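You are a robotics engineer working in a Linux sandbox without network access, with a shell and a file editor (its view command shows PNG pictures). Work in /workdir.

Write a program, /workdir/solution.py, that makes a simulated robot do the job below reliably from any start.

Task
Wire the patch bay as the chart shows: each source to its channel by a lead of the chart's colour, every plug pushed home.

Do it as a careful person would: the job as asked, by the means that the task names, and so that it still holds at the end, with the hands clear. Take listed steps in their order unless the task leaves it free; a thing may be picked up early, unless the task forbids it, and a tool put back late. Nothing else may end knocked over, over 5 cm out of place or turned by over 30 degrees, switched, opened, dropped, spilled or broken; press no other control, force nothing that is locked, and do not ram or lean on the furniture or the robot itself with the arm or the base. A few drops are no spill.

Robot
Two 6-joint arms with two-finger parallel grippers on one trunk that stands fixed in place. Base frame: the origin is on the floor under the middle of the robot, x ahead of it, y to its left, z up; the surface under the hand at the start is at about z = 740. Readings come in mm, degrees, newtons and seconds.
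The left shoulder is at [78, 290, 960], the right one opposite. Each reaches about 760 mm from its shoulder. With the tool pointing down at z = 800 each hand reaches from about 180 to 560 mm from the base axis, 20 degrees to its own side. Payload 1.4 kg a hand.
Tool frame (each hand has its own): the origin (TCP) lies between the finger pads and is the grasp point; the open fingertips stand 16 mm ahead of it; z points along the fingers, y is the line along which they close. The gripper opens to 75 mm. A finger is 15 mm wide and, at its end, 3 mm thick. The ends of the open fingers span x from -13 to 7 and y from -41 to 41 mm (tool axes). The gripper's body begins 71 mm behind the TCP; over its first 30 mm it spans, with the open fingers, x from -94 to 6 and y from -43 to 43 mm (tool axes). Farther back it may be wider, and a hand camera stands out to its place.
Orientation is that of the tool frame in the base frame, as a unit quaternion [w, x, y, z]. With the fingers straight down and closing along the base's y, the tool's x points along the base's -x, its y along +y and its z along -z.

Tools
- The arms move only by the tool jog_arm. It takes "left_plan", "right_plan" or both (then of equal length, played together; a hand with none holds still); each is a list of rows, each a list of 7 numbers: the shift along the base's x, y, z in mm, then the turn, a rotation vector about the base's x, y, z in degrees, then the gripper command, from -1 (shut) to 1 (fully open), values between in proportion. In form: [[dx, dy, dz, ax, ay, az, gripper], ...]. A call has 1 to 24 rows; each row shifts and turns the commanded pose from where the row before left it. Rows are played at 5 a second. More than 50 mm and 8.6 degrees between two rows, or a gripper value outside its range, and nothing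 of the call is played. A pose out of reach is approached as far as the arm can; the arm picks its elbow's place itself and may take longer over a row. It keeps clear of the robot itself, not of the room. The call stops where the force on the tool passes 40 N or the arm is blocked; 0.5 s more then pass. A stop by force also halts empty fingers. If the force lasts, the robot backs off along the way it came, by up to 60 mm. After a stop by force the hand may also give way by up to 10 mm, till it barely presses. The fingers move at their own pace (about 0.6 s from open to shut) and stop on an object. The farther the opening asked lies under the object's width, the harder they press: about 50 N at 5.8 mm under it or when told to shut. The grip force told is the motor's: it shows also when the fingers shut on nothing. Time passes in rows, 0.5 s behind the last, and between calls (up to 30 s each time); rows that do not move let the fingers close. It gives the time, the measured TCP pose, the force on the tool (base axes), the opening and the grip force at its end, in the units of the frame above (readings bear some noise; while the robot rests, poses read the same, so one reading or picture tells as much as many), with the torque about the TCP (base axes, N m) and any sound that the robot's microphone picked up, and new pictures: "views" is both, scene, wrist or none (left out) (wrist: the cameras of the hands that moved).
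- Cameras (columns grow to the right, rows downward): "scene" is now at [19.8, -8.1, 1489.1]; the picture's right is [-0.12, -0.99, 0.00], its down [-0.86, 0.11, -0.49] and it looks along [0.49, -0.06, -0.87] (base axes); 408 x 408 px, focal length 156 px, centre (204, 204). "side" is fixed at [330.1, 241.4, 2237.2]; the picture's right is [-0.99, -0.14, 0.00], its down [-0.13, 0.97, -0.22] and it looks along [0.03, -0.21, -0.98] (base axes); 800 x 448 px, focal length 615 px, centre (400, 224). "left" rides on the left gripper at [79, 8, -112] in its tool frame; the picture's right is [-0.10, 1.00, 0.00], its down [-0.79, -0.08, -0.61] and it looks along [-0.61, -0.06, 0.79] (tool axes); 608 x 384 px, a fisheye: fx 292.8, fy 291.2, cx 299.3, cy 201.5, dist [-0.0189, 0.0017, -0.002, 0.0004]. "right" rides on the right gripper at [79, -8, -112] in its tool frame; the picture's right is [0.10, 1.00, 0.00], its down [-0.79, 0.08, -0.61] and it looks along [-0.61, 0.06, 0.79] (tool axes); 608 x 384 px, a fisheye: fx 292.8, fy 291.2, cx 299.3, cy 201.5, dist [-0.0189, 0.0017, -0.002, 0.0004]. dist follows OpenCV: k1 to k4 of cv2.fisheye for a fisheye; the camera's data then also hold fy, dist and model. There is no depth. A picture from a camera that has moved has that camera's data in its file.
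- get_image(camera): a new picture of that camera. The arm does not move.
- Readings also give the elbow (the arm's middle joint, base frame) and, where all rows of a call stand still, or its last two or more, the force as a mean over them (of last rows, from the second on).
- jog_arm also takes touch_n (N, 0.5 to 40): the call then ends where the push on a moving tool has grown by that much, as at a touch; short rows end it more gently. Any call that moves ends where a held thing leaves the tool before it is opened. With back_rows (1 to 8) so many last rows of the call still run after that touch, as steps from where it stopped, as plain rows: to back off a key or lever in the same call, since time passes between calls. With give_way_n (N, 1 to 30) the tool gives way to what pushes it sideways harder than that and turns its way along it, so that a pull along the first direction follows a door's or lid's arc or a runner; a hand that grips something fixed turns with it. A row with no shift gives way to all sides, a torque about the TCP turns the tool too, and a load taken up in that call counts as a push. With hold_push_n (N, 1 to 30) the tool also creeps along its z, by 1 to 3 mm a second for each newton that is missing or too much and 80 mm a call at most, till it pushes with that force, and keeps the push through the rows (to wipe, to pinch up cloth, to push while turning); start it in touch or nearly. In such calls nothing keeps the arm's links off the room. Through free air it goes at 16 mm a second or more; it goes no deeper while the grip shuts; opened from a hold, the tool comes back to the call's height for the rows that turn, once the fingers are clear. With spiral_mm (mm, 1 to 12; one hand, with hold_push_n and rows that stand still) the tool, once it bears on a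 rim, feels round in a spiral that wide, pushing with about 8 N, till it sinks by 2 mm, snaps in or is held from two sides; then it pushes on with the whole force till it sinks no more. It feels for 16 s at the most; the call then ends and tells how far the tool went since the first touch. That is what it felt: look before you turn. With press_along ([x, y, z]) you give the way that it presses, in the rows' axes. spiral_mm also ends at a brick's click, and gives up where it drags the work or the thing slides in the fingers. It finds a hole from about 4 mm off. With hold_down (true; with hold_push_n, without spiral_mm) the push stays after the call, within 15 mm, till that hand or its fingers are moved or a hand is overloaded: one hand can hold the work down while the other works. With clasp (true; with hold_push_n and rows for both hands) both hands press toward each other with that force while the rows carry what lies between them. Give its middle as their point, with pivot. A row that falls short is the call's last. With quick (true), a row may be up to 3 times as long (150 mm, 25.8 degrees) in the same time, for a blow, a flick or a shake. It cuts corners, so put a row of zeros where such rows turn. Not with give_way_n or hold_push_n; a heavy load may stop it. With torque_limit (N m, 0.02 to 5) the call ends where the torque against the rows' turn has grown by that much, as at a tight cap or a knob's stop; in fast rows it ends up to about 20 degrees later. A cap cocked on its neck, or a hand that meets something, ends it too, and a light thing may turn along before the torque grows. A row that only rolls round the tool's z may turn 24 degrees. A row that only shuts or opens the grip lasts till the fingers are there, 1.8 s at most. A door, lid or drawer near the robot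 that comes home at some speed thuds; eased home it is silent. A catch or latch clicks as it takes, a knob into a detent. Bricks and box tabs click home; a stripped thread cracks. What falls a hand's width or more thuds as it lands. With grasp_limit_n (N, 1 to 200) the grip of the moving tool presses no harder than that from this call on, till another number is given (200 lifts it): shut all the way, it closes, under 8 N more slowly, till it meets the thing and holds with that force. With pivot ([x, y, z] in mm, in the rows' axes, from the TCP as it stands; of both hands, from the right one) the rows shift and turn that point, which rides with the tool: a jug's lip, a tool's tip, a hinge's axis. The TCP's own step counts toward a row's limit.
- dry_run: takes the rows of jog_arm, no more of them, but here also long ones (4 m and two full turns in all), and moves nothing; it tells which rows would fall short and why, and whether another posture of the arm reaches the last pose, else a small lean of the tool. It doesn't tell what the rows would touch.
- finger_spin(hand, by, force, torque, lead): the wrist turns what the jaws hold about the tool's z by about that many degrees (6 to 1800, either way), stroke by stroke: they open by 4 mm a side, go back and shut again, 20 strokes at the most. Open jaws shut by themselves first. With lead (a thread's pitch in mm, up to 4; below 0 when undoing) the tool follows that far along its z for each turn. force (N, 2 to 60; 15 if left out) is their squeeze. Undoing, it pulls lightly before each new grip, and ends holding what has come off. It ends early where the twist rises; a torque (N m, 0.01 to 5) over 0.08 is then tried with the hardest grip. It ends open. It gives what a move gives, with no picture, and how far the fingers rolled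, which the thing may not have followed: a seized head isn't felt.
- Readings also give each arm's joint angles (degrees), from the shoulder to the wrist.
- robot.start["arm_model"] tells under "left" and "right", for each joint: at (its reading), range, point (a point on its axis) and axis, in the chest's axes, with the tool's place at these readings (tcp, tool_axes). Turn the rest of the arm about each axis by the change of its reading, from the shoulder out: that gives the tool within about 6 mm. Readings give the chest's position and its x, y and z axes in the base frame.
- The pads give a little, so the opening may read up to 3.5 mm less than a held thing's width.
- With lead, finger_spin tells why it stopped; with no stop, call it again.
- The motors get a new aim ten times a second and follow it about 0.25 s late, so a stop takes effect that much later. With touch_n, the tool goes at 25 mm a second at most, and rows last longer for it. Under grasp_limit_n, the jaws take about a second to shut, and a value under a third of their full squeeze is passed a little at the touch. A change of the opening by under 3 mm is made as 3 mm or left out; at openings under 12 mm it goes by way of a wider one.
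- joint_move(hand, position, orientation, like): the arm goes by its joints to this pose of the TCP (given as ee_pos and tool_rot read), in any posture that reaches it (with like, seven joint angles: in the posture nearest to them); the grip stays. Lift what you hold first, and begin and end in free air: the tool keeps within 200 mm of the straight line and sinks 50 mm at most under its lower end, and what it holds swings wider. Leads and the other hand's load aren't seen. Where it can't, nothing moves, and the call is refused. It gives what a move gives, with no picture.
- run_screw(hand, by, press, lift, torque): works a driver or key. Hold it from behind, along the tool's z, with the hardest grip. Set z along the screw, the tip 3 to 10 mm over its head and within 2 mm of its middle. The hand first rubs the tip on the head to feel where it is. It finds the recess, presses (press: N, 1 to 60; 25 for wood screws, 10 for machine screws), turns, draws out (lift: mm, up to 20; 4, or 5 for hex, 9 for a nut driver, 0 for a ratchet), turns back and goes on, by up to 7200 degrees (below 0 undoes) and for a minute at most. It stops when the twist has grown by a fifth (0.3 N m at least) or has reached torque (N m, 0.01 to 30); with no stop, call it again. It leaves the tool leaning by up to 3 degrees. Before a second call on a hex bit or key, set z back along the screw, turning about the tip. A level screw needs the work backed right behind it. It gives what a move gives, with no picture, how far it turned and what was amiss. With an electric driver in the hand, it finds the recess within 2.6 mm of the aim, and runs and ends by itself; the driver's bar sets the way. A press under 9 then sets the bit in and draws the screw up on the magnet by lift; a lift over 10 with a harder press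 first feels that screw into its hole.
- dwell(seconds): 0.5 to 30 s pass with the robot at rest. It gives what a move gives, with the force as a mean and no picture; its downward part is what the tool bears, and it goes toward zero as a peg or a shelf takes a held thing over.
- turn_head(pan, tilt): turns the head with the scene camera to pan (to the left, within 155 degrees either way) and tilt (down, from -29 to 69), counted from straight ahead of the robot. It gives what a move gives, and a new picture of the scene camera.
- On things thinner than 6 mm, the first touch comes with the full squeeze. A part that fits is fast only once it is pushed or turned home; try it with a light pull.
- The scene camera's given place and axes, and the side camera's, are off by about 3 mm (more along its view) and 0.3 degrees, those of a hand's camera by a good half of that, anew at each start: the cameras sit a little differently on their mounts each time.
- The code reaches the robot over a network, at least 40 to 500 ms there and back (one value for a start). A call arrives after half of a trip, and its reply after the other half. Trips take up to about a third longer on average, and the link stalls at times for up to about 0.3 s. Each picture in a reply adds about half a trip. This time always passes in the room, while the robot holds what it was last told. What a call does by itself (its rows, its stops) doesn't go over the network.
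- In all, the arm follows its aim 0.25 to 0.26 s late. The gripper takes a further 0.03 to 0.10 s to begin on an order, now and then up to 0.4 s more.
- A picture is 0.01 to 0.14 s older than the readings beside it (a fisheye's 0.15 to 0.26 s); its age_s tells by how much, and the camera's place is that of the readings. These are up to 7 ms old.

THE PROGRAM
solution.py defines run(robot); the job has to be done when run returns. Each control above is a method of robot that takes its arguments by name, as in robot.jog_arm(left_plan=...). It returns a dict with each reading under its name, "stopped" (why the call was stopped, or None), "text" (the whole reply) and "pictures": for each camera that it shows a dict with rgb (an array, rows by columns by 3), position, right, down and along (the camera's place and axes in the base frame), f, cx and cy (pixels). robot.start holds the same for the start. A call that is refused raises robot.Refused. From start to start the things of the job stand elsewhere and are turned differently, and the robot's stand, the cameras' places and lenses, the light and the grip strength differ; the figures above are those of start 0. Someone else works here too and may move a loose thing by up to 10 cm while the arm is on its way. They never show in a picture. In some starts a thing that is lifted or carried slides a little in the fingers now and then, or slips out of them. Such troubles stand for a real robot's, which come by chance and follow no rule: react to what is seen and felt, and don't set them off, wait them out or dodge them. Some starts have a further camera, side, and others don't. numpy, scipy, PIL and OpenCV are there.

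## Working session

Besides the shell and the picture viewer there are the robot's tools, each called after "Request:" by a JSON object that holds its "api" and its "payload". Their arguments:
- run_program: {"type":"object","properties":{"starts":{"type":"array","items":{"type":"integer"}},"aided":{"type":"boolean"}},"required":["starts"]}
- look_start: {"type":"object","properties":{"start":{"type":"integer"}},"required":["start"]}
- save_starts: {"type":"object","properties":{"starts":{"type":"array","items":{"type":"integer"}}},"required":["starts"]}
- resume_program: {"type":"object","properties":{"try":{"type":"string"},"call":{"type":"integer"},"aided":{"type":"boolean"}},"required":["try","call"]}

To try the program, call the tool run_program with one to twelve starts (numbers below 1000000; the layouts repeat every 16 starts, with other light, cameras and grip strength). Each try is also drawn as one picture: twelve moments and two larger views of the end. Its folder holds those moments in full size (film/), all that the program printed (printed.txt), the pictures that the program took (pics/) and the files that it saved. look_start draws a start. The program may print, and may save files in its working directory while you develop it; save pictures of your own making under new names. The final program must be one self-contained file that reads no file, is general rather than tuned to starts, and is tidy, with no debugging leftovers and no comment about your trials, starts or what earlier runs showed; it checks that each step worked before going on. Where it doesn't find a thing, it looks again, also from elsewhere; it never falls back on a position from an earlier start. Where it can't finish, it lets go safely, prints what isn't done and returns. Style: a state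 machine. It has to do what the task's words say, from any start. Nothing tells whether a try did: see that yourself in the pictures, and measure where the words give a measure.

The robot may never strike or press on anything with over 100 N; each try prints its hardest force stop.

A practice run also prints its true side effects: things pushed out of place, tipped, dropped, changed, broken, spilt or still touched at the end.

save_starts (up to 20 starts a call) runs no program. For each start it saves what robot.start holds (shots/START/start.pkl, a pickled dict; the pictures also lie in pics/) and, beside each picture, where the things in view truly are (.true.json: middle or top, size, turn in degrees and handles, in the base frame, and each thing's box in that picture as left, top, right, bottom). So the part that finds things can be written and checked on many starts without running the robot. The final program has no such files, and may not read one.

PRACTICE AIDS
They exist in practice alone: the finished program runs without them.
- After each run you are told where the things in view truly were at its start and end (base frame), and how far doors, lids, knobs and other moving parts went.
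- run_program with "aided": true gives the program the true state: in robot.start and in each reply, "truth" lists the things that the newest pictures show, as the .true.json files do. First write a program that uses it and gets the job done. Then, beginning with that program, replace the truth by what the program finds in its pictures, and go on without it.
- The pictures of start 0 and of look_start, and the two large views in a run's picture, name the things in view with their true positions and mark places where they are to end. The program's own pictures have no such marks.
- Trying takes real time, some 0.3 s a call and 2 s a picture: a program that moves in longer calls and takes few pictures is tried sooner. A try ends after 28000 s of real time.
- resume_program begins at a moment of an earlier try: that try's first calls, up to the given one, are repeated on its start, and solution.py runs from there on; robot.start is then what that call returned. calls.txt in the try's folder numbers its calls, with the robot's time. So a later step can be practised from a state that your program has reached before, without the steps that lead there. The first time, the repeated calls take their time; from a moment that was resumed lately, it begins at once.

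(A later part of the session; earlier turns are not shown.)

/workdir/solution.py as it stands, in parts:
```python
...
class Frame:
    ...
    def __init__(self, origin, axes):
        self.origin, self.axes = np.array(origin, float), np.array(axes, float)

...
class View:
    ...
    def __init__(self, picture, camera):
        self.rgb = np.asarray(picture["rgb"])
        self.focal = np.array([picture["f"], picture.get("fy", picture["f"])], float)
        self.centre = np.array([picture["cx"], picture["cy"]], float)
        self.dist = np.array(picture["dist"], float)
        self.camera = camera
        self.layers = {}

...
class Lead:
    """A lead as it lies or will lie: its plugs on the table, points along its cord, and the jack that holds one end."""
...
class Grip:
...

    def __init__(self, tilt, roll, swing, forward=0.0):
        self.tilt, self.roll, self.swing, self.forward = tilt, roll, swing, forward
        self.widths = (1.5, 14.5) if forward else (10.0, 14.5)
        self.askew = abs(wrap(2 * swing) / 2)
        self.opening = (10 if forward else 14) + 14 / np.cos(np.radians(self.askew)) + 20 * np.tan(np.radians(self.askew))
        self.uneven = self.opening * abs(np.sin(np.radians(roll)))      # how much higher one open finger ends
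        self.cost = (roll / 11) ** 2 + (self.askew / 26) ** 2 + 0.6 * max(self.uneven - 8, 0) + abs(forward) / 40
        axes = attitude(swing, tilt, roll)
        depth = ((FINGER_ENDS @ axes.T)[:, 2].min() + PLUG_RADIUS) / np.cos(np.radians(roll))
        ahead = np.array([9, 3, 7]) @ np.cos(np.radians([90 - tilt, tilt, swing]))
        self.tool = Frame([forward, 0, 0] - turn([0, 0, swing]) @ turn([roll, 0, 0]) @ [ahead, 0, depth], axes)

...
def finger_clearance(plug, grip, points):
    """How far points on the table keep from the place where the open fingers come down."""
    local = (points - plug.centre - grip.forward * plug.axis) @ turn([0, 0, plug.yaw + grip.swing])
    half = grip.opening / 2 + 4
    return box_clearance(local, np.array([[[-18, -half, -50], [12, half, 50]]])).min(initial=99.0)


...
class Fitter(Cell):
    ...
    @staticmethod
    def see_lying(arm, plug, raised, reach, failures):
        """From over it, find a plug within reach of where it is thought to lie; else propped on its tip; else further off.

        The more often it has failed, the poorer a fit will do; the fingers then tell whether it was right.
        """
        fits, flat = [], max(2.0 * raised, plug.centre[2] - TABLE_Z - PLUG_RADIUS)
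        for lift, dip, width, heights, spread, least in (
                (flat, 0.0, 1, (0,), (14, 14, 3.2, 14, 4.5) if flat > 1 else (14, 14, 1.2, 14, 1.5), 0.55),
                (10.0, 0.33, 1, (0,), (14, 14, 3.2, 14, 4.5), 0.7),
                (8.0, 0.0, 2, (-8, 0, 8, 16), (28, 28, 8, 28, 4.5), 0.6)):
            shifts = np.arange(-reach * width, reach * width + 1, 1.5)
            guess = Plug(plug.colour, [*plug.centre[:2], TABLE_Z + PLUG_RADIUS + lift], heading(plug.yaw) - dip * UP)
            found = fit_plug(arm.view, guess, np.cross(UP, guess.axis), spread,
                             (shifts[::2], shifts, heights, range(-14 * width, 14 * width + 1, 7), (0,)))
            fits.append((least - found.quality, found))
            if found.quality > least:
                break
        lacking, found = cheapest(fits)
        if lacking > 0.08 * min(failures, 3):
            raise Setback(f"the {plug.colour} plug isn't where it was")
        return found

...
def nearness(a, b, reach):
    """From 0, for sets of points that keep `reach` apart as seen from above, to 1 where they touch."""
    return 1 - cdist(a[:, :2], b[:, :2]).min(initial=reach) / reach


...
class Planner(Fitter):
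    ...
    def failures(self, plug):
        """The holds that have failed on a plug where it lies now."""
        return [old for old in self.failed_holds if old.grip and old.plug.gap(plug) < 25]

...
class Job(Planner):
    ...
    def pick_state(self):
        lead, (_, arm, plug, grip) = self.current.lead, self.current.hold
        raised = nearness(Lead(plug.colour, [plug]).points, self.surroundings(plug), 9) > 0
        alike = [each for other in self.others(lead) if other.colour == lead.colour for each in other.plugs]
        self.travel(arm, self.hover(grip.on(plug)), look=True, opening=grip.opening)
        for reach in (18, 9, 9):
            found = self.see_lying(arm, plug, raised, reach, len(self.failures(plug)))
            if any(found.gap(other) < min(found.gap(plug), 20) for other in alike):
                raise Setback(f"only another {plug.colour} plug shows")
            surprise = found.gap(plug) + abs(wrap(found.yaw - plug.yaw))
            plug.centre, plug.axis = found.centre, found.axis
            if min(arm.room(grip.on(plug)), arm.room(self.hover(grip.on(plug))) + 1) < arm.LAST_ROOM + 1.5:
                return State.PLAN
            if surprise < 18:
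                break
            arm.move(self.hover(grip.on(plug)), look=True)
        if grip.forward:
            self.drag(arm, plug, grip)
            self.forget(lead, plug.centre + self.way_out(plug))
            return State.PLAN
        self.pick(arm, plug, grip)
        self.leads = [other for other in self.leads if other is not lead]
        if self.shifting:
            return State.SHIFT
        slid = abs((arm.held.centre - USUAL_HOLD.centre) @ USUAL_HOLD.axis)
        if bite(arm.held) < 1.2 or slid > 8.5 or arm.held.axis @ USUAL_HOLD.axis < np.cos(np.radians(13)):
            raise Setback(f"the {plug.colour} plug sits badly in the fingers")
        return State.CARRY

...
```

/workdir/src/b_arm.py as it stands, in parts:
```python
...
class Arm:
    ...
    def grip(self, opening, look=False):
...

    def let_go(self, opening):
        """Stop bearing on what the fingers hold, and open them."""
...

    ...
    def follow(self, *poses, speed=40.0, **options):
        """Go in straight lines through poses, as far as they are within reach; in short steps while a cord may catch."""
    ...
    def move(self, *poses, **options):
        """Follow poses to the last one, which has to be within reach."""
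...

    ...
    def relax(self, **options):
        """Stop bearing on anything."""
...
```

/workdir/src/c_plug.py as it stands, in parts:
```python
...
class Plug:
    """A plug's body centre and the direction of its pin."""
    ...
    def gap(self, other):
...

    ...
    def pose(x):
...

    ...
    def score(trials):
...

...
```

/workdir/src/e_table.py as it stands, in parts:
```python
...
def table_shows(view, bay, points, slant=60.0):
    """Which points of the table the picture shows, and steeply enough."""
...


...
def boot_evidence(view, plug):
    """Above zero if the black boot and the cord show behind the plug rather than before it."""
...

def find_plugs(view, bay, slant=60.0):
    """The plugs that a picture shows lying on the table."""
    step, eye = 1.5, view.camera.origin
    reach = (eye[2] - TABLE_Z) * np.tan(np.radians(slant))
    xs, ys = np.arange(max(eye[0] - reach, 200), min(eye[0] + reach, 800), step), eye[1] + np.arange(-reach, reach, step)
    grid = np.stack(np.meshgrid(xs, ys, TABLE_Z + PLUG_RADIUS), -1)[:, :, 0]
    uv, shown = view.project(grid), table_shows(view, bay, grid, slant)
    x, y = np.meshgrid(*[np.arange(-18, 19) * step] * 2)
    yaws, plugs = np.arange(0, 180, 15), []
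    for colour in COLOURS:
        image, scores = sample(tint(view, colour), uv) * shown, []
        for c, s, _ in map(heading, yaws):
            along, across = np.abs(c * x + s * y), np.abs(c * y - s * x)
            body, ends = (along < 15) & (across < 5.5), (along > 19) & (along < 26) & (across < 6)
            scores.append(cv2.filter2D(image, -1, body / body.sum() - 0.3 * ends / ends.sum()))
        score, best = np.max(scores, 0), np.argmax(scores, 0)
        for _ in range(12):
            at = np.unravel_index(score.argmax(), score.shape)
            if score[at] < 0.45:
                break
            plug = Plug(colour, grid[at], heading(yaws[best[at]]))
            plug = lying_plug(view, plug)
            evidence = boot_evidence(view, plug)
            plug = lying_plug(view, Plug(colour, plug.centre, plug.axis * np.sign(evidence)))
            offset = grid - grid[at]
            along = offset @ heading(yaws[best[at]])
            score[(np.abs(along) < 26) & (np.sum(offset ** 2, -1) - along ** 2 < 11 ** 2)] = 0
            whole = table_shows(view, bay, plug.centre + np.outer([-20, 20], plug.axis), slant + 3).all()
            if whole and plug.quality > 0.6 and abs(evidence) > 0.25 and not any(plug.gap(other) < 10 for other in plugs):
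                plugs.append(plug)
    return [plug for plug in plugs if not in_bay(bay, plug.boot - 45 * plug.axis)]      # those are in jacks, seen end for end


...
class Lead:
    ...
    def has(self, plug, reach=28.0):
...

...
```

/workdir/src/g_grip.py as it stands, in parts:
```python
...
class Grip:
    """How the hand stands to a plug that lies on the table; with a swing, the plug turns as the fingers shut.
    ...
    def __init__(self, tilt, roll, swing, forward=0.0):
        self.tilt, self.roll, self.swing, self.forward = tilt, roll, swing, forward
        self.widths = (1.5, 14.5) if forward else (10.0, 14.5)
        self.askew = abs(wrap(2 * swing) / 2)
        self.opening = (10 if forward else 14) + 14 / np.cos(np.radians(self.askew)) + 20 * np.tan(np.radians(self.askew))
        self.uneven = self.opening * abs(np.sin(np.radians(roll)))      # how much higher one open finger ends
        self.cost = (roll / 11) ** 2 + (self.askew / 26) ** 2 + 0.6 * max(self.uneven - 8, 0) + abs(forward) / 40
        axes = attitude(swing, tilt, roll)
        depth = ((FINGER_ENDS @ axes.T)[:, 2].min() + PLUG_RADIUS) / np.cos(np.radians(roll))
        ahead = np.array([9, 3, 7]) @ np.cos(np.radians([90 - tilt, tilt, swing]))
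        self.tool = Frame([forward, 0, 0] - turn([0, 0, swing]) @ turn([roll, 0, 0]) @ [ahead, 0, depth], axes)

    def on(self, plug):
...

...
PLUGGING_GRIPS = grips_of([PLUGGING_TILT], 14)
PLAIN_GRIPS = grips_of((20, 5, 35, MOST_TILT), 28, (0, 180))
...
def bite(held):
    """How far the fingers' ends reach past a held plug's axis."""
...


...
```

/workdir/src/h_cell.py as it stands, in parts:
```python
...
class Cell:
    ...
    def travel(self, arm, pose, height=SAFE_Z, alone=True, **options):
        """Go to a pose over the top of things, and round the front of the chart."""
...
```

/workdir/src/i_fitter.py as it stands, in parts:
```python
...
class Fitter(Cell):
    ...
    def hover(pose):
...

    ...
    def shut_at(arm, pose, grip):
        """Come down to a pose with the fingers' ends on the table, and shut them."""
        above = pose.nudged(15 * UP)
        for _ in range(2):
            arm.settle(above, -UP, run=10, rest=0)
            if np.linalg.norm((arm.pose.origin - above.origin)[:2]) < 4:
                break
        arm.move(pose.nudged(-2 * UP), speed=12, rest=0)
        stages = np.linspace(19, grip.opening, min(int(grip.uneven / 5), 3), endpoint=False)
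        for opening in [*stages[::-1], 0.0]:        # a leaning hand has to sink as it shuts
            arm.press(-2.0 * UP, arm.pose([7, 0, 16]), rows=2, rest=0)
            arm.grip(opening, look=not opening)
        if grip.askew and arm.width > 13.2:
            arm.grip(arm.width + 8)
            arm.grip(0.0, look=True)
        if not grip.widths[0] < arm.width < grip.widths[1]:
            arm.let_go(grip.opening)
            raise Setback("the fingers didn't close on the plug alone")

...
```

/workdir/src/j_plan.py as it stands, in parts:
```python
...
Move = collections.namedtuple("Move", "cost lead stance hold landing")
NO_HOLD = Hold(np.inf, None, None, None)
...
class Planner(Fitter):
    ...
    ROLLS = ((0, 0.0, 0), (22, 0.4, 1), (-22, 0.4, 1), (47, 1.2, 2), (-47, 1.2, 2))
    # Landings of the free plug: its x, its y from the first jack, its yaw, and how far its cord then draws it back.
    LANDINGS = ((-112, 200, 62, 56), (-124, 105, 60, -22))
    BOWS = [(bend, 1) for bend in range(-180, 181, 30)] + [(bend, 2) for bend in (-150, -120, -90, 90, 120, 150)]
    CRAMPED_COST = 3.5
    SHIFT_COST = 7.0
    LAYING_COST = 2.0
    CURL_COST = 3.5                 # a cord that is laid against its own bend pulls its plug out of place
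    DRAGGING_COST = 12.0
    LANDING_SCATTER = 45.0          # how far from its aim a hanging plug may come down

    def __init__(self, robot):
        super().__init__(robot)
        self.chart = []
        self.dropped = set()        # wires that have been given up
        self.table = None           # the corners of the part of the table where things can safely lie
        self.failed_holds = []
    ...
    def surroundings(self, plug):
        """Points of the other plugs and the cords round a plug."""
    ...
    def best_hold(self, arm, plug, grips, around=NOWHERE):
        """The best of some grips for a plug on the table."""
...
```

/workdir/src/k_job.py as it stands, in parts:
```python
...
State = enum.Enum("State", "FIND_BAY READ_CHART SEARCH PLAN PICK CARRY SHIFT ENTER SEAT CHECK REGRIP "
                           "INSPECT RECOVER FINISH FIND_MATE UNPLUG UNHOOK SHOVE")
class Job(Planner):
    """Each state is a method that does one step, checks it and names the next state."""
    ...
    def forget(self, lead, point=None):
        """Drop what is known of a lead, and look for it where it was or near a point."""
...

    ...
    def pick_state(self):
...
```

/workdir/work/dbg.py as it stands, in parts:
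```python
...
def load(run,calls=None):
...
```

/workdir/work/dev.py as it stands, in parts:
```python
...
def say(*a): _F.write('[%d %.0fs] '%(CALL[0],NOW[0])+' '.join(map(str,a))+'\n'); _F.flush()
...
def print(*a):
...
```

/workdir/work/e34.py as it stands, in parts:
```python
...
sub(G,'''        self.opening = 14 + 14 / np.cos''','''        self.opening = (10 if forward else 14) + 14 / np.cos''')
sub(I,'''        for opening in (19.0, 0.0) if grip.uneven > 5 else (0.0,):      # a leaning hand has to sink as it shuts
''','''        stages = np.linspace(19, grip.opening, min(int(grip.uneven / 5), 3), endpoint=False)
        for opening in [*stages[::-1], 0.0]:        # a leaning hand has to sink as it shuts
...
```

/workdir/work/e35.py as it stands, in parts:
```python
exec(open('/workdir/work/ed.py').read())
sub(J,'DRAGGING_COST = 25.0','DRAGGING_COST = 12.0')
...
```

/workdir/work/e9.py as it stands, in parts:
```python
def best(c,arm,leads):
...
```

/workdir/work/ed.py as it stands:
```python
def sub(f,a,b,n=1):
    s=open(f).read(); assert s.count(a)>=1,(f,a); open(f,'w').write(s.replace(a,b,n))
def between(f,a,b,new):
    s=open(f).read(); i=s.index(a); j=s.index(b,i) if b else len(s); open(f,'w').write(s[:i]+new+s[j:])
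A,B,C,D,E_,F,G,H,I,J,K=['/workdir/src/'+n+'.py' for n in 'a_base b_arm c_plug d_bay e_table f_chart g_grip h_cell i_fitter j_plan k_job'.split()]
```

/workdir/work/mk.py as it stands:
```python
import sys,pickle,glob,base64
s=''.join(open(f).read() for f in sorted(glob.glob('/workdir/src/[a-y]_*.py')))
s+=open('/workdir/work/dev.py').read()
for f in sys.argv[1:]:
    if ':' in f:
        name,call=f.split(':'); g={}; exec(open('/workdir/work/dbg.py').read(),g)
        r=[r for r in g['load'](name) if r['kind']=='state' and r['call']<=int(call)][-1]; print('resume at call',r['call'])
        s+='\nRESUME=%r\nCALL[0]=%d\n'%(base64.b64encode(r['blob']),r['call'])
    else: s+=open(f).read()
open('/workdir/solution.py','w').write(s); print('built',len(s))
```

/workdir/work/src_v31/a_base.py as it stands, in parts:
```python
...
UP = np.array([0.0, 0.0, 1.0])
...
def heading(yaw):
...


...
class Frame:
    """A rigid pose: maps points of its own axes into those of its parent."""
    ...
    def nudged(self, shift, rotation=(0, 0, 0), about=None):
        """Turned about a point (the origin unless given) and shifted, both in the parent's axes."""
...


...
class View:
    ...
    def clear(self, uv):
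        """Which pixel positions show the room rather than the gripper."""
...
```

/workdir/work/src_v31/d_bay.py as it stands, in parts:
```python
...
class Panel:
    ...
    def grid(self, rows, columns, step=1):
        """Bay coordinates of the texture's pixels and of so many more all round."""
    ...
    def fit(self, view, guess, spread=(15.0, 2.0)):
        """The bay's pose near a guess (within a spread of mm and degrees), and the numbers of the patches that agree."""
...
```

```bash
cd /workdir && cat > work/t110.py <<'E'
exec(open('/workdir/work/dbg.py').read())
def twins(view, colour, point):
    guesses = [Plug(colour, point + side * heading(yaw + 90), heading(yaw)) for yaw in range(0, 360, 20) for side in (-8, 8)]
    search = (range(-12,13,4), range(-6,7,2), (0,), (-7,0,7), (0,))
    return sorted((lying_plug(view, guess, search) for guess in guesses), key=lambda plug: -plug.quality)
_lp=lying_plug; Q=[]
def lying_plug(v,g,s=None):
    r=_lp(v,g,s); Q.append(g); return r
for (k,d,c,b),col in zip(pickle.load(open('/workdir/work/twins.pkl','rb')),range(99)):
    v=object.__new__(View); v.__dict__.update(d); v.camera=Frame(*c); bay=Frame(*b); Q.clear()
    col={1:'blue',14:'red',4:'red',5:'red',7:'red',8:'yellow',9:'yellow'}[k[0]]
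    L=find_plugs(v,bay); g=[p for p in Q if p.colour==col][2*(k==(1,308))]; t=time.time()
    T=twins(v,col,g.centre); U=[]
    for p in T:
        if not any(p.gap(o)<4 and p.axis@o.axis>0.9 for o in U): U.append(p)
    print(k,col,g.centre[:2].round(),'%.1fs'%(time.time()-t),['(%d,%d,%d %.2f e%.1f)'%(*p.centre[:2],p.yaw,p.quality,boot_evidence(v,p)) for p in U[:6]])
E
timeout 500 python3 work/t110.py
```

```text
(1, 308) blue [332. 102.] 0.6s ['(323,105,-115 0.77 e1.5)', '(337,95,-123 0.71 e1.5)', '(323,104,65 0.55 e-1.4)', '(321,93,146 0.50 e1.3)', '(337,109,148 0.50 e0.1)', '(337,95,56 0.45 e-1.5)']
(1, 309) blue [326. 103.] 0.7s ['(317,106,-114 0.75 e1.9)', '(331,97,-122 0.68 e1.7)', '(317,106,65 0.59 e-1.9)', '(331,110,-31 0.56 e-0.2)', '(331,110,149 0.56 e0.2)', '(321,91,147 0.54 e0.4)']
(14, 142) red [ 572. -465.] 0.7s ['(564,-471,102 0.71 e2.9)', '(578,-459,109 0.67 e2.6)', '(571,-460,-103 0.56 e-0.1)', '(567,-459,-130 0.52 e-0.1)', '(572,-464,160 0.50 e0.3)', '(571,-476,-146 0.47 e-0.7)']
(14, 143) red [ 570. -474.] 0.6s ['(563,-477,96 0.73 e2.3)', '(563,-477,-84 0.71 e-2.5)', '(576,-466,103 0.69 e2.4)', '(566,-466,-127 0.53 e-0.1)', '(552,-486,173 0.51 e1.5)', '(570,-468,-110 0.50 e-0.5)']
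(4, 95) red [371.  10.] 0.7s ['(362,19,94 0.86 e-2.3)', '(362,19,-90 0.86 e2.5)', '(380,19,-99 0.78 e2.0)', '(381,19,89 0.56 e-2.7)', '(367,9,179 0.49 e0.1)', '(372,20,-131 0.48 e-0.5)']
(4, 96) red [366.  19.] 0.7s ['(375,24,-97 0.87 e2.3)', '(357,24,-88 0.87 e2.0)', '(357,24,93 0.62 e-2.0)', '(365,35,178 0.60 e-0.0)', '(374,23,82 0.56 e-2.2)', '(363,14,177 0.55 e0.2)']
(5, 228) red [ 383. -230.] 0.7s ['(378,-220,-121 0.88 e-3.9)', '(378,-220,58 0.85 e3.9)', '(391,-234,71 0.77 e3.2)', '(391,-234,-107 0.75 e-3.3)', '(382,-225,-173 0.53 e0.2)', '(386,-231,32 0.52 e3.2)']
(5, 229) red [ 378. -225.] 0.7s ['(373,-216,-123 0.86 e-3.9)', '(373,-216,56 0.85 e3.9)', '(385,-230,69 0.77 e2.8)', '(385,-230,-109 0.74 e-2.9)', '(377,-221,-176 0.54 e0.4)', '(381,-227,31 0.50 e2.9)']
(7, 317) red [ 611. -339.] 0.7s ['(607,-330,-151 0.93 e-3.6)', '(606,-330,31 0.86 e3.6)', '(611,-350,-145 0.81 e-3.5)', '(610,-350,38 0.79 e3.5)', '(608,-337,156 0.59 e-0.2)', '(602,-343,106 0.56 e-0.3)']
(7, 318) red [ 605. -348.] 0.7s ['(606,-337,-150 0.90 e-3.6)', '(610,-355,-143 0.89 e-3.3)', '(606,-337,28 0.84 e3.4)', '(609,-356,37 0.80 e3.3)', '(613,-343,-111 0.62 e-0.1)', '(604,-350,-65 0.58 e0.2)']
(8, 141) yellow [311. 179.] 0.7s ['(306,192,-102 0.93 e2.2)', '(319,177,-113 0.82 e2.5)', '(319,177,68 0.81 e-2.6)', '(306,192,77 0.60 e-2.1)', '(305,173,149 0.54 e-0.1)', '(314,190,159 0.51 e0.1)']
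(8, 142) yellow [306. 183.] 0.7s ['(300,195,-102 0.93 e2.4)', '(313,179,-113 0.91 e2.4)', '(300,195,77 0.62 e-2.4)', '(313,179,66 0.59 e-2.4)', '(308,193,156 0.56 e0.1)', '(307,187,-173 0.52 e-0.3)']
(9, 161) yellow [582. 166.] 0.7s ['(577,177,-114 0.74 e1.5)', '(589,163,-123 0.72 e2.4)', '(577,177,67 0.59 e-1.7)', '(582,170,-170 0.55 e-0.6)', '(573,159,157 0.55 e-0.3)', '(585,180,140 0.50 e-0.1)']
(9, 162) yellow [582. 175.] 0.7s ['(586,166,-123 0.79 e0.8)', '(573,181,-116 0.72 e-0.1)', '(582,180,-75 0.57 e0.0)', '(574,180,67 0.56 e-1.1)', '(578,174,-174 0.56 e-0.5)', '(584,182,131 0.54 e-0.2)']
```

```bash
cd /workdir && cat > work/e36.py <<'E'
exec(open('/workdir/work/ed.py').read())
sub(E_,'''def find_plugs(view, bay, slant=60.0):''','''def single_plug(view, guess):
    """The plug, if there is one, that lies about as guessed or the other way round."""
    plug = lying_plug(view, guess)
    evidence = boot_evidence(view, plug)
    plug = lying_plug(view, Plug(plug.colour, plug.centre, plug.axis * np.sign(evidence)))
    return [plug] if plug.quality > 0.6 and abs(evidence) > 0.25 else []


def twin_plugs(view, colour, point):
    """Two plugs that lie side by side round a point, if there are such; they make one broad patch of colour."""
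    search, plugs = (range(-12, 13, 4), range(-6, 7, 2), (0,), (-7, 0, 7), (0,)), []
    fits = [lying_plug(view, Plug(colour, point + side * heading(yaw + 90), heading(yaw)), search)
            for yaw in range(0, 360, 20) for side in (-8, 8)]
    for plug in sorted(fits, key=lambda fit: -fit.quality):
        if plug.quality > 0.63 and boot_evidence(view, plug) > 1.0 and all(plug.gap(other) > 12 for other in plugs):
            plugs.append(plug)
    return plugs if len(plugs) == 2 else []


def find_plugs(view, bay, slant=60.0):''')
between(E_,'''            plug = Plug(colour, grid[at], heading(yaws[best[at]]))''','''    return [plug for plug in plugs if not in_bay''','''            found = single_plug(view, Plug(colour, grid[at], heading(yaws[best[at]])))
            if not found and broad[at] > 0.75 and score[at] > 0.7:
                found = twin_plugs(view, colour, grid[at])
            offset = grid - grid[at]
            along = offset @ heading(yaws[best[at]])
            score[(np.abs(along) < 26) & (np.sum(offset ** 2, -1) - along ** 2 < 11 ** 2)] = 0
            broad[np.linalg.norm(offset, axis=-1) < 30] = 0
            for plug in found:
                whole = table_shows(view, bay, plug.centre + np.outer([-20, 20], plug.axis), slant + 3).all()
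                if whole and not any(plug.gap(other) < 10 for other in plugs):
                    plugs.append(plug)
''')
sub(E_,'score, best = np.max(scores, 0), np.argmax(scores, 0)','score, best, broad = np.max(scores, 0), np.argmax(scores, 0), cv2.blur(image, (15, 15))')
sub(G,'0.6 * max(self.uneven - 8, 0) + abs(forward) / 40','1.3 * max(self.uneven - 8, 0) + (forward / 40) ** 2')
sub(J,'DRAGGING_COST = 12.0','DRAGGING_COST = 10.0')
sub(I,'''        stages = np.linspace(19, grip.opening, min(int(grip.uneven / 5), 3), endpoint=False)
        for opening in [*stages[::-1], 0.0]:        # a leaning hand has to sink as it shuts
''','''        for opening in (19.0, 0.0) if grip.uneven > 5 else (0.0,):      # a leaning hand has to sink as it shuts
''')
E
python3 work/e36.py; timeout 300 python3 work/t109.py | grep leads; cat > work/t111.py <<'E'
exec(open('/workdir/work/dbg.py').read())
_tp=twin_plugs; N=[0,0]
def twin_plugs(v,c,p):
    r=_tp(v,c,p); N[1]+=1
    if r: print(d[-3:],rec['call'],c,['(%d,%d,%d %.2f e%.1f)'%(*p.centre[:2],p.yaw,p.quality,boot_evidence(v,p)) for p in r],flush=True)
    return r
t=time.time()
for d in sorted(glob.glob('/workdir/runs/031_*'))[int(sys.argv[1])::2]:
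    calls={int(l[1:].split()[0]) for l in open(d+'/out.txt') if ' LEADS ' in l}; bay=None
    for rec in load(d):
        if rec['kind']=='state': bay=pickle.loads(zlib.decompress(rec['blob'])).bay
        elif rec['call'] in calls and rec['view'] is not None: find_plugs(rec['view'],bay); N[0]+=1
print(N,time.time()-t)
E
(timeout 500 python3 work/t111.py 0 > work/a.txt 2>&1 &  timeout 500 python3 work/t111.py 1 > work/b.txt 2>&1; wait); cat work/a.txt work/b.txt
```

```text
    leads [['(313,-180)', '(305,-199)', 45], ['(323,105)', '(337,95)', 11]]
    leads [['(317,106)', '(331,97)', 5]]
    leads [['(564,-471)', '(578,-459)', 32]]
    leads [['(563,-477)', '(576,-466)', 32]]
    leads [['(362,19)', '(380,19)', 19], ['(312,-336)', 50], ['(272,-336)', 50]]
    leads [['(375,24)', '(357,24)', 8]]
    leads [['(378,-220)', '(391,-234)', 12], ['(525,-303)', 35]]
    leads [['(639,-273)', '(515,-302)', 45], ['(373,-216)', 9], ['(385,-230)', 10]]
    leads [['(606,-330)', '(610,-350)', 31]]
    leads [['(606,-337)', 34], ['(609,-356)', 34], ['(344,-230)', 37], ['(383,-234)', 35]]
    leads [['(306,192)', '(319,177)', 6]]
    leads [['(300,195)', '(313,179)', 6]]
    leads [['(577,177)', '(589,163)', 32]]
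    leads []
```

```bash
cd /workdir && sed -i 's/\[int(sys.argv\[1\])::2\]/[int(sys.argv[1])::12]/' work/t111.py && (timeout 400 python3 work/t111.py 9 > work/a.txt 2>&1 &  timeout 400 python3 work/t111.py 10 > work/b.txt 2>&1; wait); cat work/a.txt work/b.txt
```

```text
[25, 90] 101.0659704208374
[21, 54] 70.33054995536804
```

```bash
cd /workdir && cat > work/x_twins.py <<'E'
def _plan(s):
    done=[]
    for n in range(5):
        opts=[]
        for l in s.leads:
            if len(l.plugs)==2 and 33<l.plugs[0].gap(l.plugs[1])<45:
                p=Plug(l.colour,(l.plugs[0].centre+l.plugs[1].centre)/2,l.plugs[0].axis)
                if all(p.gap(o)>60 for o in done):
                    opts+=[(s.best_hold(arm,p,PLUGGING_GRIPS[:9]),l) for arm in s.arms]
        h,l=min(opts,key=lambda o:o[0].cost,default=(NO_HOLD,0))
        if np.isinf(h.cost):
            opts=[(s.best_hold(arm,Plug(l.colour,(l.plugs[0].centre+l.plugs[1].centre)/2,l.plugs[0].axis),PLAIN_GRIPS[:8]),l) for _,l in opts for arm in s.arms]
            h,l=min(opts,key=lambda o:o[0].cost,default=(NO_HOLD,0))
        if np.isinf(h.cost): break
        arm,mid=h.arm,h.plug; done.append(mid); pose=h.grip.on(mid)
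        s.travel(arm,s.hover(pose),opening=72.0); arm.move(pose.nudged(-2*UP),speed=12); arm.grip(29.0); arm.grip(45.0); arm.move(s.hover(pose)); s.forget(l)
        for k in range(4):
            ls_=[l for l in s.leads if l.has(mid,50)]
            if not ls_: say('TEST',(n%2,0,0,0),'lost'); break
            opts=[(s.best_hold(arm,p,g,s.surroundings(p)),l,e) for l in ls_ for p in l.plugs for g,e in ((PLUGGING_GRIPS,0),(PLAIN_GRIPS,5))]
            h,l,_=min(opts,key=lambda o:o[0].cost+o[2]); ps=[p for l in ls_ for p in l.plugs]; g=h.grip
            if n%2:
                g=Grip(g.tilt,g.roll,g.swing); g.opening-=10; h=h._replace(grip=g)
            s.current=Move(0,l,None,h,None); s.arm=arm; s.shifting=True; info='%s gap %.0f'%((g.tilt,g.roll,int(g.swing)),ps[0].gap(ps[-1]))
            try:
                if s.pick_state() is State.SHIFT:
                    say('TEST',(n%2,k,0,0),'ok',info,'bite %.1f'%bite(arm.held))
                    arm.follow(g.on(h.plug),speed=15); arm.let_go(20.0); arm.follow(arm.pose.nudged(80*UP)); break
            except Setback as e:
                say('TEST',(n%2,k,0,0),'FAIL',info,e)
                try:
                    s.failed_holds.append(h); arm.relax(); arm.held=None; arm.trail=[]; arm.grip(max(arm.opening,26)); arm.follow(arm.pose.nudged(80*UP),speed=20,rest=0); s.forget(l)
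                except Setback as e: say('TEST end',e); break
    s.chart=[]
    return State.FINISH
Job.plan_state=_plan
E
python3 work/mk.py work/x_twins.py
```

```text
built 139570
```

Request:
{"api": "run_program", "payload": {"starts": [0,1,3,4,5,8], "aided": true}}

```text
start 0: the program ran to its end; ended at 544 s after 220 calls; force stops 0; side effects: none; picture: runs/033_start0/film.png
truly, at the start (base frame, mm): red patch lead middle [504.0, 341.0, 743.0]; red patch plug middle [540.0, 241.0, 747.0], turned 129.0 degrees; red patch plug middle [501.0, 234.0, 747.0], turned 145.0 degrees; red patch lead middle [337.0, -376.0, 743.0]; red patch plug middle [333.0, -269.0, 747.0], turned 132.0 degrees; red patch plug middle [294.0, -278.0, 747.0], turned 159.0 degrees; red patch lead middle [636.0, -510.0, 743.0]; red patch plug middle [659.0, -406.0, 747.0], turned 117.0 degrees; red patch plug middle [620.0, -404.0, 747.0], turned 144.0 degrees; blue patch lead middle [337.0, 304.0, 743.0]; blue patch plug middle [335.0, 197.0, 747.0], turned 0.0 degrees; blue patch plug middle [296.0, 205.0, 747.0], turned 110.0 degrees; blue patch lead middle [541.0, -471.0, 743.0]; blue patch plug middle [562.0, -367.0, 747.0], turned 15.0 degrees; blue patch plug middle [522.0, -366.0, 747.0], turned 108.0 degrees; blue patch lead middle [392.0, -82.0, 743.0]
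truly, at the end (base frame, mm): red patch lead middle [504.0, 339.0, 743.0]; red patch plug middle [535.0, 239.0, 747.0], turned 16.0 degrees; red patch plug middle [514.0, 233.0, 747.0], turned -171.0 degrees; red patch lead middle [337.0, -376.0, 743.0]; red patch plug middle [333.0, -269.0, 747.0], turned 132.0 degrees; red patch plug middle [294.0, -278.0, 747.0], turned 159.0 degrees; red patch lead middle [636.0, -510.0, 743.0]; red patch plug middle [659.0, -406.0, 747.0], turned 117.0 degrees; red patch plug middle [620.0, -404.0, 747.0], turned 144.0 degrees; blue patch lead middle [334.0, 301.0, 743.0]; blue patch plug middle [339.0, 197.0, 747.0], turned 0.0 degrees; blue patch plug middle [313.0, 195.0, 747.0], turned 6.0 degrees; blue patch lead middle [525.0, -468.0, 743.0]; blue patch plug middle [553.0, -364.0, 747.0], turned 1.0 degrees; blue patch plug middle [532.0, -367.0, 747.0], turned -12.0 degrees; blue patch lead middle [376.0, -83.0, 743.0]
220 Not done: the bay and its chart couldn't be read

start 1: the program ran to its end; ended at 628 s after 247 calls; force stops 0; side effects: none; picture: runs/033_start1/film.png
truly, at the start (base frame, mm): red patch lead middle [426.0, 184.0, 743.0]; red patch plug middle [405.0, 87.0, 747.0], turned 150.0 degrees; red patch plug middle [366.0, 94.0, 747.0], turned -6.0 degrees; red patch lead middle [319.0, -396.0, 743.0]; red patch plug middle [284.0, -295.0, 747.0], turned 157.0 degrees; red patch plug middle [249.0, -315.0, 747.0], turned 135.0 degrees; red patch lead middle [571.0, -467.0, 743.0]; red patch plug middle [617.0, -370.0, 747.0], turned 112.0 degrees; red patch plug middle [578.0, -360.0, 747.0], turned 90.0 degrees; blue patch lead middle [303.0, 188.0, 743.0]; blue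 patch plug middle [282.0, 83.0, 747.0], turned -10.0 degrees; blue patch plug middle [245.0, 98.0, 747.0], turned 100.0 degrees; blue patch lead middle [503.0, -485.0, 743.0]; blue patch plug middle [499.0, -378.0, 747.0], turned 35.0 degrees; blue patch plug middle [460.0, -387.0, 747.0], turned 90.0 degrees; blue patch lead middle [395.0, -260.0, 743.0]
truly, at the end (base frame, mm): red patch lead middle [413.0, 176.0, 743.0]; red patch plug middle [373.0, 90.0, 747.0], turned 151.0 degrees; red patch plug middle [355.0, 84.0, 747.0], turned -6.0 degrees; red patch lead middle [319.0, -396.0, 743.0]; red patch plug middle [284.0, -295.0, 747.0], turned 157.0 degrees; red patch plug middle [249.0, -315.0, 747.0], turned 135.0 degrees; red patch lead middle [564.0, -460.0, 743.0]; red patch plug middle [606.0, -362.0, 747.0], turned 130.0 degrees; red patch plug middle [579.0, -356.0, 747.0], turned 113.0 degrees; blue patch lead middle [296.0, 194.0, 743.0]; blue patch plug middle [269.0, 95.0, 747.0], turned -23.0 degrees; blue patch plug middle [248.0, 97.0, 747.0], turned 100.0 degrees; blue patch lead middle [499.0, -486.0, 743.0]; blue patch plug middle [499.0, -378.0, 747.0], turned 19.0 degrees; blue patch plug middle [460.0, -387.0, 747.0], turned 21.0 degrees; blue patch lead middle [392.0, -258.0, 743.0]
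247 Not done: the bay and its chart couldn't be read

start 3: the program ran to its end; ended at 470 s after 196 calls; force stops 1, the hardest at 40 N; side effects: none; picture: runs/033_start3/film.png
truly, at the start (base frame, mm): red patch lead middle [514.0, 350.0, 743.0]; red patch plug middle [540.0, 247.0, 747.0], turned 50.0 degrees; red patch plug middle [500.0, 244.0, 747.0], turned 168.0 degrees; red patch lead middle [329.0, -291.0, 743.0]; red patch plug middle [369.0, -191.0, 747.0], turned 108.0 degrees; red patch plug middle [330.0, -184.0, 747.0], turned 135.0 degrees; red patch lead middle [625.0, -451.0, 743.0]; red patch plug middle [667.0, -352.0, 747.0], turned 106.0 degrees; red patch plug middle [628.0, -344.0, 747.0], turned 133.0 degrees; blue patch lead middle [385.0, 324.0, 743.0]; blue patch plug middle [382.0, 218.0, 747.0], turned -7.0 degrees; blue patch plug middle [343.0, 224.0, 747.0], turned 155.0 degrees; blue patch lead middle [542.0, -421.0, 743.0]; blue patch plug middle [553.0, -315.0, 747.0], turned 20.0 degrees; blue patch plug middle [514.0, -318.0, 747.0], turned 113.0 degrees; blue patch lead middle [334.0, -35.0, 743.0]
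truly, at the end (base frame, mm): red patch lead middle [515.0, 351.0, 743.0]; red patch plug middle [534.0, 249.0, 747.0], turned 8.0 degrees; red patch plug middle [514.0, 245.0, 747.0], turned 26.0 degrees; red patch lead middle [313.0, -280.0, 743.0]; red patch plug middle [359.0, -182.0, 747.0], turned 143.0 degrees; red patch plug middle [336.0, -179.0, 747.0], turned -20.0 degrees; red patch lead middle [625.0, -451.0, 743.0]; red patch plug middle [667.0, -352.0, 747.0], turned 106.0 degrees; red patch plug middle [628.0, -344.0, 747.0], turned 133.0 degrees; blue patch lead middle [359.0, 322.0, 743.0]; blue patch plug middle [372.0, 218.0, 747.0], turned 5.0 degrees; blue patch plug middle [350.0, 216.0, 747.0], turned 27.0 degrees; blue patch lead middle [542.0, -421.0, 743.0]; blue patch plug middle [553.0, -315.0, 747.0], turned 20.0 degrees; blue patch plug middle [514.0, -318.0, 747.0], turned 113.0 degrees; blue patch lead middle [326.0, -31.0, 743.0]
196 Not done: the bay and its chart couldn't be read

start 4: the program ran to its end; ended at 556 s after 216 calls; force stops 0; side effects: none; picture: runs/033_start4/film.png
truly, at the start (base frame, mm): red patch lead middle [423.0, 119.0, 743.0]; red patch plug middle [427.0, 12.0, 747.0], turned 67.0 degrees; red patch plug middle [387.0, 19.0, 747.0], turned 137.0 degrees; red patch lead middle [302.0, -432.0, 743.0]; red patch plug middle [322.0, -327.0, 747.0], turned 119.0 degrees; red patch plug middle [282.0, -327.0, 747.0], turned 145.0 degrees; red patch lead middle [574.0, -537.0, 743.0]; red patch plug middle [627.0, -444.0, 747.0], turned 104.0 degrees; red patch plug middle [590.0, -431.0, 747.0], turned 112.0 degrees; blue patch lead middle [320.0, 231.0, 743.0]; blue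 patch plug middle [360.0, 132.0, 747.0], turned 23.0 degrees; blue patch plug middle [321.0, 124.0, 747.0], turned 133.0 degrees; blue patch lead middle [518.0, -530.0, 743.0]; blue patch plug middle [545.0, -427.0, 747.0], turned 10.0 degrees; blue patch plug middle [506.0, -424.0, 747.0], turned 108.0 degrees; blue patch lead middle [407.0, -241.0, 743.0]
truly, at the end (base frame, mm): red patch lead middle [425.0, 116.0, 743.0]; red patch plug middle [418.0, 14.0, 747.0], turned -6.0 degrees; red patch plug middle [399.0, 13.0, 747.0], turned 9.0 degrees; red patch lead middle [302.0, -432.0, 743.0]; red patch plug middle [322.0, -327.0, 747.0], turned 119.0 degrees; red patch plug middle [282.0, -327.0, 747.0], turned 145.0 degrees; red patch lead middle [571.0, -525.0, 743.0]; red patch plug middle [627.0, -434.0, 747.0], turned 137.0 degrees; red patch plug middle [601.0, -425.0, 747.0], turned 139.0 degrees; blue patch lead middle [327.0, 229.0, 743.0]; blue patch plug middle [348.0, 129.0, 747.0], turned 4.0 degrees; blue patch plug middle [329.0, 121.0, 747.0], turned 92.0 degrees; blue patch lead middle [514.0, -530.0, 743.0]; blue patch plug middle [545.0, -427.0, 747.0], turned -1.0 degrees; blue patch plug middle [506.0, -424.0, 747.0], turned 5.0 degrees; blue patch lead middle [401.0, -238.0, 743.0]
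216 Not done: the bay and its chart couldn't be read

start 5: the program ran to its end; ended at 531 s after 193 calls; force stops 0; side effects: none; picture: runs/033_start5/film.png
truly, at the start (base frame, mm): red patch lead middle [510.0, 418.0, 743.0]; red patch plug middle [538.0, 315.0, 747.0], turned 124.0 degrees; red patch plug middle [498.0, 312.0, 747.0], turned 141.0 degrees; red patch lead middle [291.0, -333.0, 743.0]; red patch plug middle [333.0, -234.0, 747.0], turned 106.0 degrees; red patch plug middle [294.0, -226.0, 747.0], turned 133.0 degrees; red patch lead middle [663.0, -409.0, 743.0]; red patch plug middle [657.0, -302.0, 747.0], turned 133.0 degrees; red patch plug middle [618.0, -312.0, 747.0], turned 160.0 degrees; blue patch lead middle [343.0, 351.0, 743.0]; blue patch plug middle [356.0, 245.0, 747.0], turned 8.0 degrees; blue patch plug middle [316.0, 247.0, 747.0], turned 118.0 degrees; blue patch lead middle [539.0, -402.0, 743.0]; blue patch plug middle [560.0, -297.0, 747.0], turned 15.0 degrees; blue patch plug middle [520.0, -297.0, 747.0], turned 108.0 degrees; blue patch lead middle [395.0, -113.0, 743.0]
truly, at the end (base frame, mm): red patch lead middle [504.0, 411.0, 743.0]; red patch plug middle [534.0, 313.0, 747.0], turned 11.0 degrees; red patch plug middle [514.0, 304.0, 747.0], turned 38.0 degrees; red patch lead middle [279.0, -318.0, 743.0]; red patch plug middle [333.0, -228.0, 747.0], turned 149.0 degrees; red patch plug middle [310.0, -216.0, 747.0], turned -5.0 degrees; red patch lead middle [663.0, -409.0, 743.0]; red patch plug middle [657.0, -302.0, 747.0], turned 133.0 degrees; red patch plug middle [618.0, -312.0, 747.0], turned 160.0 degrees; blue patch lead middle [345.0, 348.0, 743.0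]; blue patch plug middle [355.0, 241.0, 747.0], turned 4.0 degrees; blue patch plug middle [332.0, 245.0, 747.0], turned -179.0 degrees; blue patch lead middle [529.0, -404.0, 743.0]; blue patch plug middle [560.0, -298.0, 747.0], turned 9.0 degrees; blue patch plug middle [530.0, -302.0, 747.0], turned -9.0 degrees; blue patch lead middle [395.0, -113.0, 743.0]
193 Not done: the bay and its chart couldn't be read

start 8: the program ran to its end; ended at 589 s after 224 calls; force stops 1, the hardest at 40 N; side effects: none; picture: runs/033_start8/film.png
truly, at the start (base frame, mm): red patch lead middle [482.0, 315.0, 743.0]; red patch plug middle [495.0, 209.0, 747.0], turned 116.0 degrees; red patch plug middle [455.0, 212.0, 747.0], turned 132.0 degrees; red patch lead middle [272.0, -364.0, 743.0]; red patch plug middle [329.0, -273.0, 747.0], turned 98.0 degrees; red patch plug middle [292.0, -259.0, 747.0], turned 124.0 degrees; red patch lead middle [560.0, -495.0, 743.0]; red patch plug middle [614.0, -402.0, 747.0], turned 100.0 degrees; red patch plug middle [577.0, -389.0, 747.0], turned 126.0 degrees; blue patch lead middle [271.0, 193.0, 743.0]; blue patch plug middle [307.0, 92.0, 747.0], turned 21.0 degrees; blue patch plug middle [267.0, 86.0, 747.0], turned 131.0 degrees; blue patch lead middle [477.0, -487.0, 743.0]; blue patch plug middle [505.0, -384.0, 747.0], turned 11.0 degrees; blue patch plug middle [465.0, -381.0, 747.0], turned 104.0 degrees; blue patch lead middle [371.0, -68.0, 743.0]
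truly, at the end (base frame, mm): red patch lead middle [492.0, 308.0, 743.0]; red patch plug middle [495.0, 205.0, 747.0], turned -2.0 degrees; red patch plug middle [471.0, 203.0, 747.0], turned 12.0 degrees; red patch lead middle [270.0, -358.0, 743.0]; red patch plug middle [301.0, -260.0, 747.0], turned 167.0 degrees; red patch plug middle [280.0, -251.0, 747.0], turned 140.0 degrees; red patch lead middle [560.0, -495.0, 743.0]; red patch plug middle [614.0, -402.0, 747.0], turned 100.0 degrees; red patch plug middle [577.0, -389.0, 747.0], turned 126.0 degrees; blue patch lead middle [273.0, 187.0, 743.0]; blue patch plug middle [307.0, 83.0, 747.0], turned -179.0 degrees; blue patch plug middle [278.0, 84.0, 747.0], turned -169.0 degrees; blue patch lead middle [477.0, -487.0, 743.0]; blue patch plug middle [505.0, -384.0, 747.0], turned 11.0 degrees; blue patch plug middle [465.0, -381.0, 747.0], turned 104.0 degrees; blue patch lead middle [366.0, -68.0, 743.0]
224 Not done: the bay and its chart couldn't be read
```

```bash
cd /workdir && grep -H "TEST\|CRASH" runs/033_*/out.txt | sed 's/runs.033_start//; s/.out.txt:/ /; s/ [0-9]*s\] TEST//; s/, 0, 0) / /' | sort -k3,4 | cut -c1-110
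```

```text
0 [142 (0, 0 ok (42.0, 0, 0) gap 17 bite 6.9
0 [204 (0, 0 ok (42.0, 0, -10) gap 18 bite 7.3
0 [43 (0, 0 FAIL (42.0, 0, 0) gap 17 the fingers didn't close on the plug alone
1 [194 (0, 0 FAIL (42.0, 0, -10) gap 16 the fingers didn't close on the plug alone
1 [37 (0, 0 ok (42.0, 0, 0) gap 17 bite 4.8
1 [91 (0, 0 FAIL (42.0, 0, 0) gap 17 the fingers didn't close on the plug alone
3 [101 (0, 0 FAIL (42.0, 0, 0) gap 17 the right arm: stopped in row 4 (right hand): the force on the tool pass
3 [180 (0, 0 ok (42.0, 0, 0) gap 18 bite 4.4
3 [37 (0, 0 FAIL (42.0, 0, 0) gap 17 the fingers didn't close on the plug alone
4 [104 (0, 0 ok (42.0, 0, 0) gap 17 bite 7.3
4 [156 (0, 0 FAIL (42.0, -7, -10) gap 16 the fingers didn't close on the plug alone
4 [37 (0, 0 FAIL (42.0, 0, 0) gap 17 the fingers didn't close on the plug alone
5 [103 (0, 0 ok (42.0, 0, 0) gap 17 bite 6.6
5 [155 (0, 0 FAIL (42.0, 0, 0) gap 18 the fingers didn't close on the plug alone
5 [36 (0, 0 FAIL (42.0, 0, 0) gap 17 the fingers didn't close on the plug alone
8 [130 (0, 0 FAIL (42.0, 0, 0) gap 16 the fingers didn't close on the plug alone
8 [196 (0, 0 FAIL (42.0, 0, 0) gap 17 the left arm: stopped in row 4 (left hand): the force on the tool passed
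8 [37 (0, 0 FAIL (42.0, 0, 0) gap 16 the fingers didn't close on the plug alone
0 [61 (0, 1 FAIL (42.0, 0, -10) gap 17 the fingers didn't close on the plug alone
1 [107 (0, 1 FAIL (42.0, 0, -10) gap 18 the fingers didn't close on the plug alone
1 [209 (0, 1 FAIL (42.0, 0, 0) gap 16 the fingers didn't close on the plug alone
3 [120 (0, 1 ok (42.0, -7, 0) gap 23 bite 5.4
3 [50 (0, 1 ok (42.0, 0, -10) gap 20 bite 6.4
4 [172 (0, 1 FAIL (42.0, 0, -10) gap 16 the fingers didn't close on the plug alone
4 [49 (0, 1 ok (42.0, 0, -10) gap 16 bite 5.3
5 [177 (0, 1 ok (42.0, 0, -10) gap 20 bite 7.4
5 [48 (0, 1 ok (42.0, 0, -10) gap 19 bite 6.9
8 [145 (0, 1 ok (42.0, 0, -10) gap 17 bite 6.1
8 [210 (0, 1 ok (42.0, -7, 0) gap 22 bite 3.6
8 [51 (0, 1 FAIL (42.0, 0, -10) gap 17 the fingers didn't close on the plug alone
0 [79 (0, 2 ok (42.0, 0, 10) gap 16 bite 7.9
1 [124 (0, 2 FAIL (42.0, 0, 10) gap 18 the fingers didn't close on the plug alone
1 [231 (0, 2 ok (42.0, -7, 0) gap 15 bite 7.9
4 [186 (0, 2 FAIL (42.0, -7, -20) gap 17 the fingers didn't close on the plug alone
8 [65 (0, 2 FAIL (42.0, 0, 10) gap 17 the fingers didn't close on the plug alone
1 [138 (0, 3 ok (42.0, -7, 0) gap 17 bite -3.7
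4 [200 (0, 3 ok (42.0, 0, -30) gap 21 bite 1.7
8 [76 (0, 3 ok (42.0, -7, 0) gap 17 bite 5.2
0 [105 (1, 0 ok (42.0, 0, 0) gap 17 bite 7.1
0 [173 (1, 0 ok (42.0, 0, 0) gap 16 bite 6.0
1 [165 (1, 0 ok (42.0, 0, 0) gap 17 bite 8.6
1 [62 (1, 0 ok (42.0, 0, 0) gap 17 bite 4.6
3 [149 (1, 0 ok (42.0, 0, 10) gap 17 bite 4.1
3 [77 (1, 0 ok (42.0, 0, 0) gap 17 bite 4.2
4 [127 (1, 0 ok (42.0, 0, 0) gap 39 bite 6.0
4 [77 (1, 0 ok (42.0, 0, 0) gap 17 bite 6.2
5 [128 (1, 0 ok (42.0, 0, 0) gap 15 bite 6.9
5 [77 (1, 0 ok (42.0, 0, 0) gap 17 bite 6.1
8 [101 (1, 0 ok (42.0, 0, 0) gap 17 bite 5.0
8 [174 (1, 0 ok (42.0, 0, 0) gap 17 bite 6.7
```

```bash
cd /workdir && cat > work/e37.py <<'E'
exec(open('/workdir/work/ed.py').read())
sub(G,'def __init__(self, tilt, roll, swing, forward=0.0):','def __init__(self, tilt, roll, swing, forward=0.0, narrow=False):')
sub(G,'self.opening = (10 if forward else 14) + 14 /','play = 4 if narrow else 10 if forward else 14\n        self.opening = play + 14 /')
sub(K,'''        raised = nearness(Lead(plug.colour, [plug]).points, self.surroundings(plug), 9) > 0
''','''        around, failures = self.surroundings(plug), len(self.failures(plug))
        if finger_clearance(plug, grip, around) < 2 and not grip.forward and failures % 3 != 1:
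            grip = Grip(grip.tilt, grip.roll, grip.swing, narrow=True)
        raised = nearness(Lead(plug.colour, [plug]).points, around, 9) > 0
''')
sub(K,'raised, reach, len(self.failures(plug)))','raised, reach, failures)')
E
python3 work/e37.py; python3 work/mk.py; python3 -m pyflakes solution.py 2>&1 | head -5; python3 -c "
import ast;ast.parse(open('/workdir/solution.py').read())"; rm -rf work/src_v34; cp -r src work/src_v34; timeout 200 python3 work/t107.py 031_start971:637 025_start491:623
```

```text
built 137548
python3.13: No module named pyflakes
031_start971:637 | (199,-300,111) | [ 664.27 -500.94] | r (48, 14, -130, 0) 13.7 | r (48, 0, -130, -20) 4.9
031_start971:637 | (240,-293,96) | [ 704.81 -494.44] | r (48, -28, -50, 0) 36.4 | -
025_start491:623 | (219,-296,85) | [ 679.21 -500.21] | r (48, -14, -50, 0) 16.5 | r (48, -14, -50, -20) 13.5
025_start491:623 | (240,-290,111) | [ 699.89 -495.37] | - | -
```

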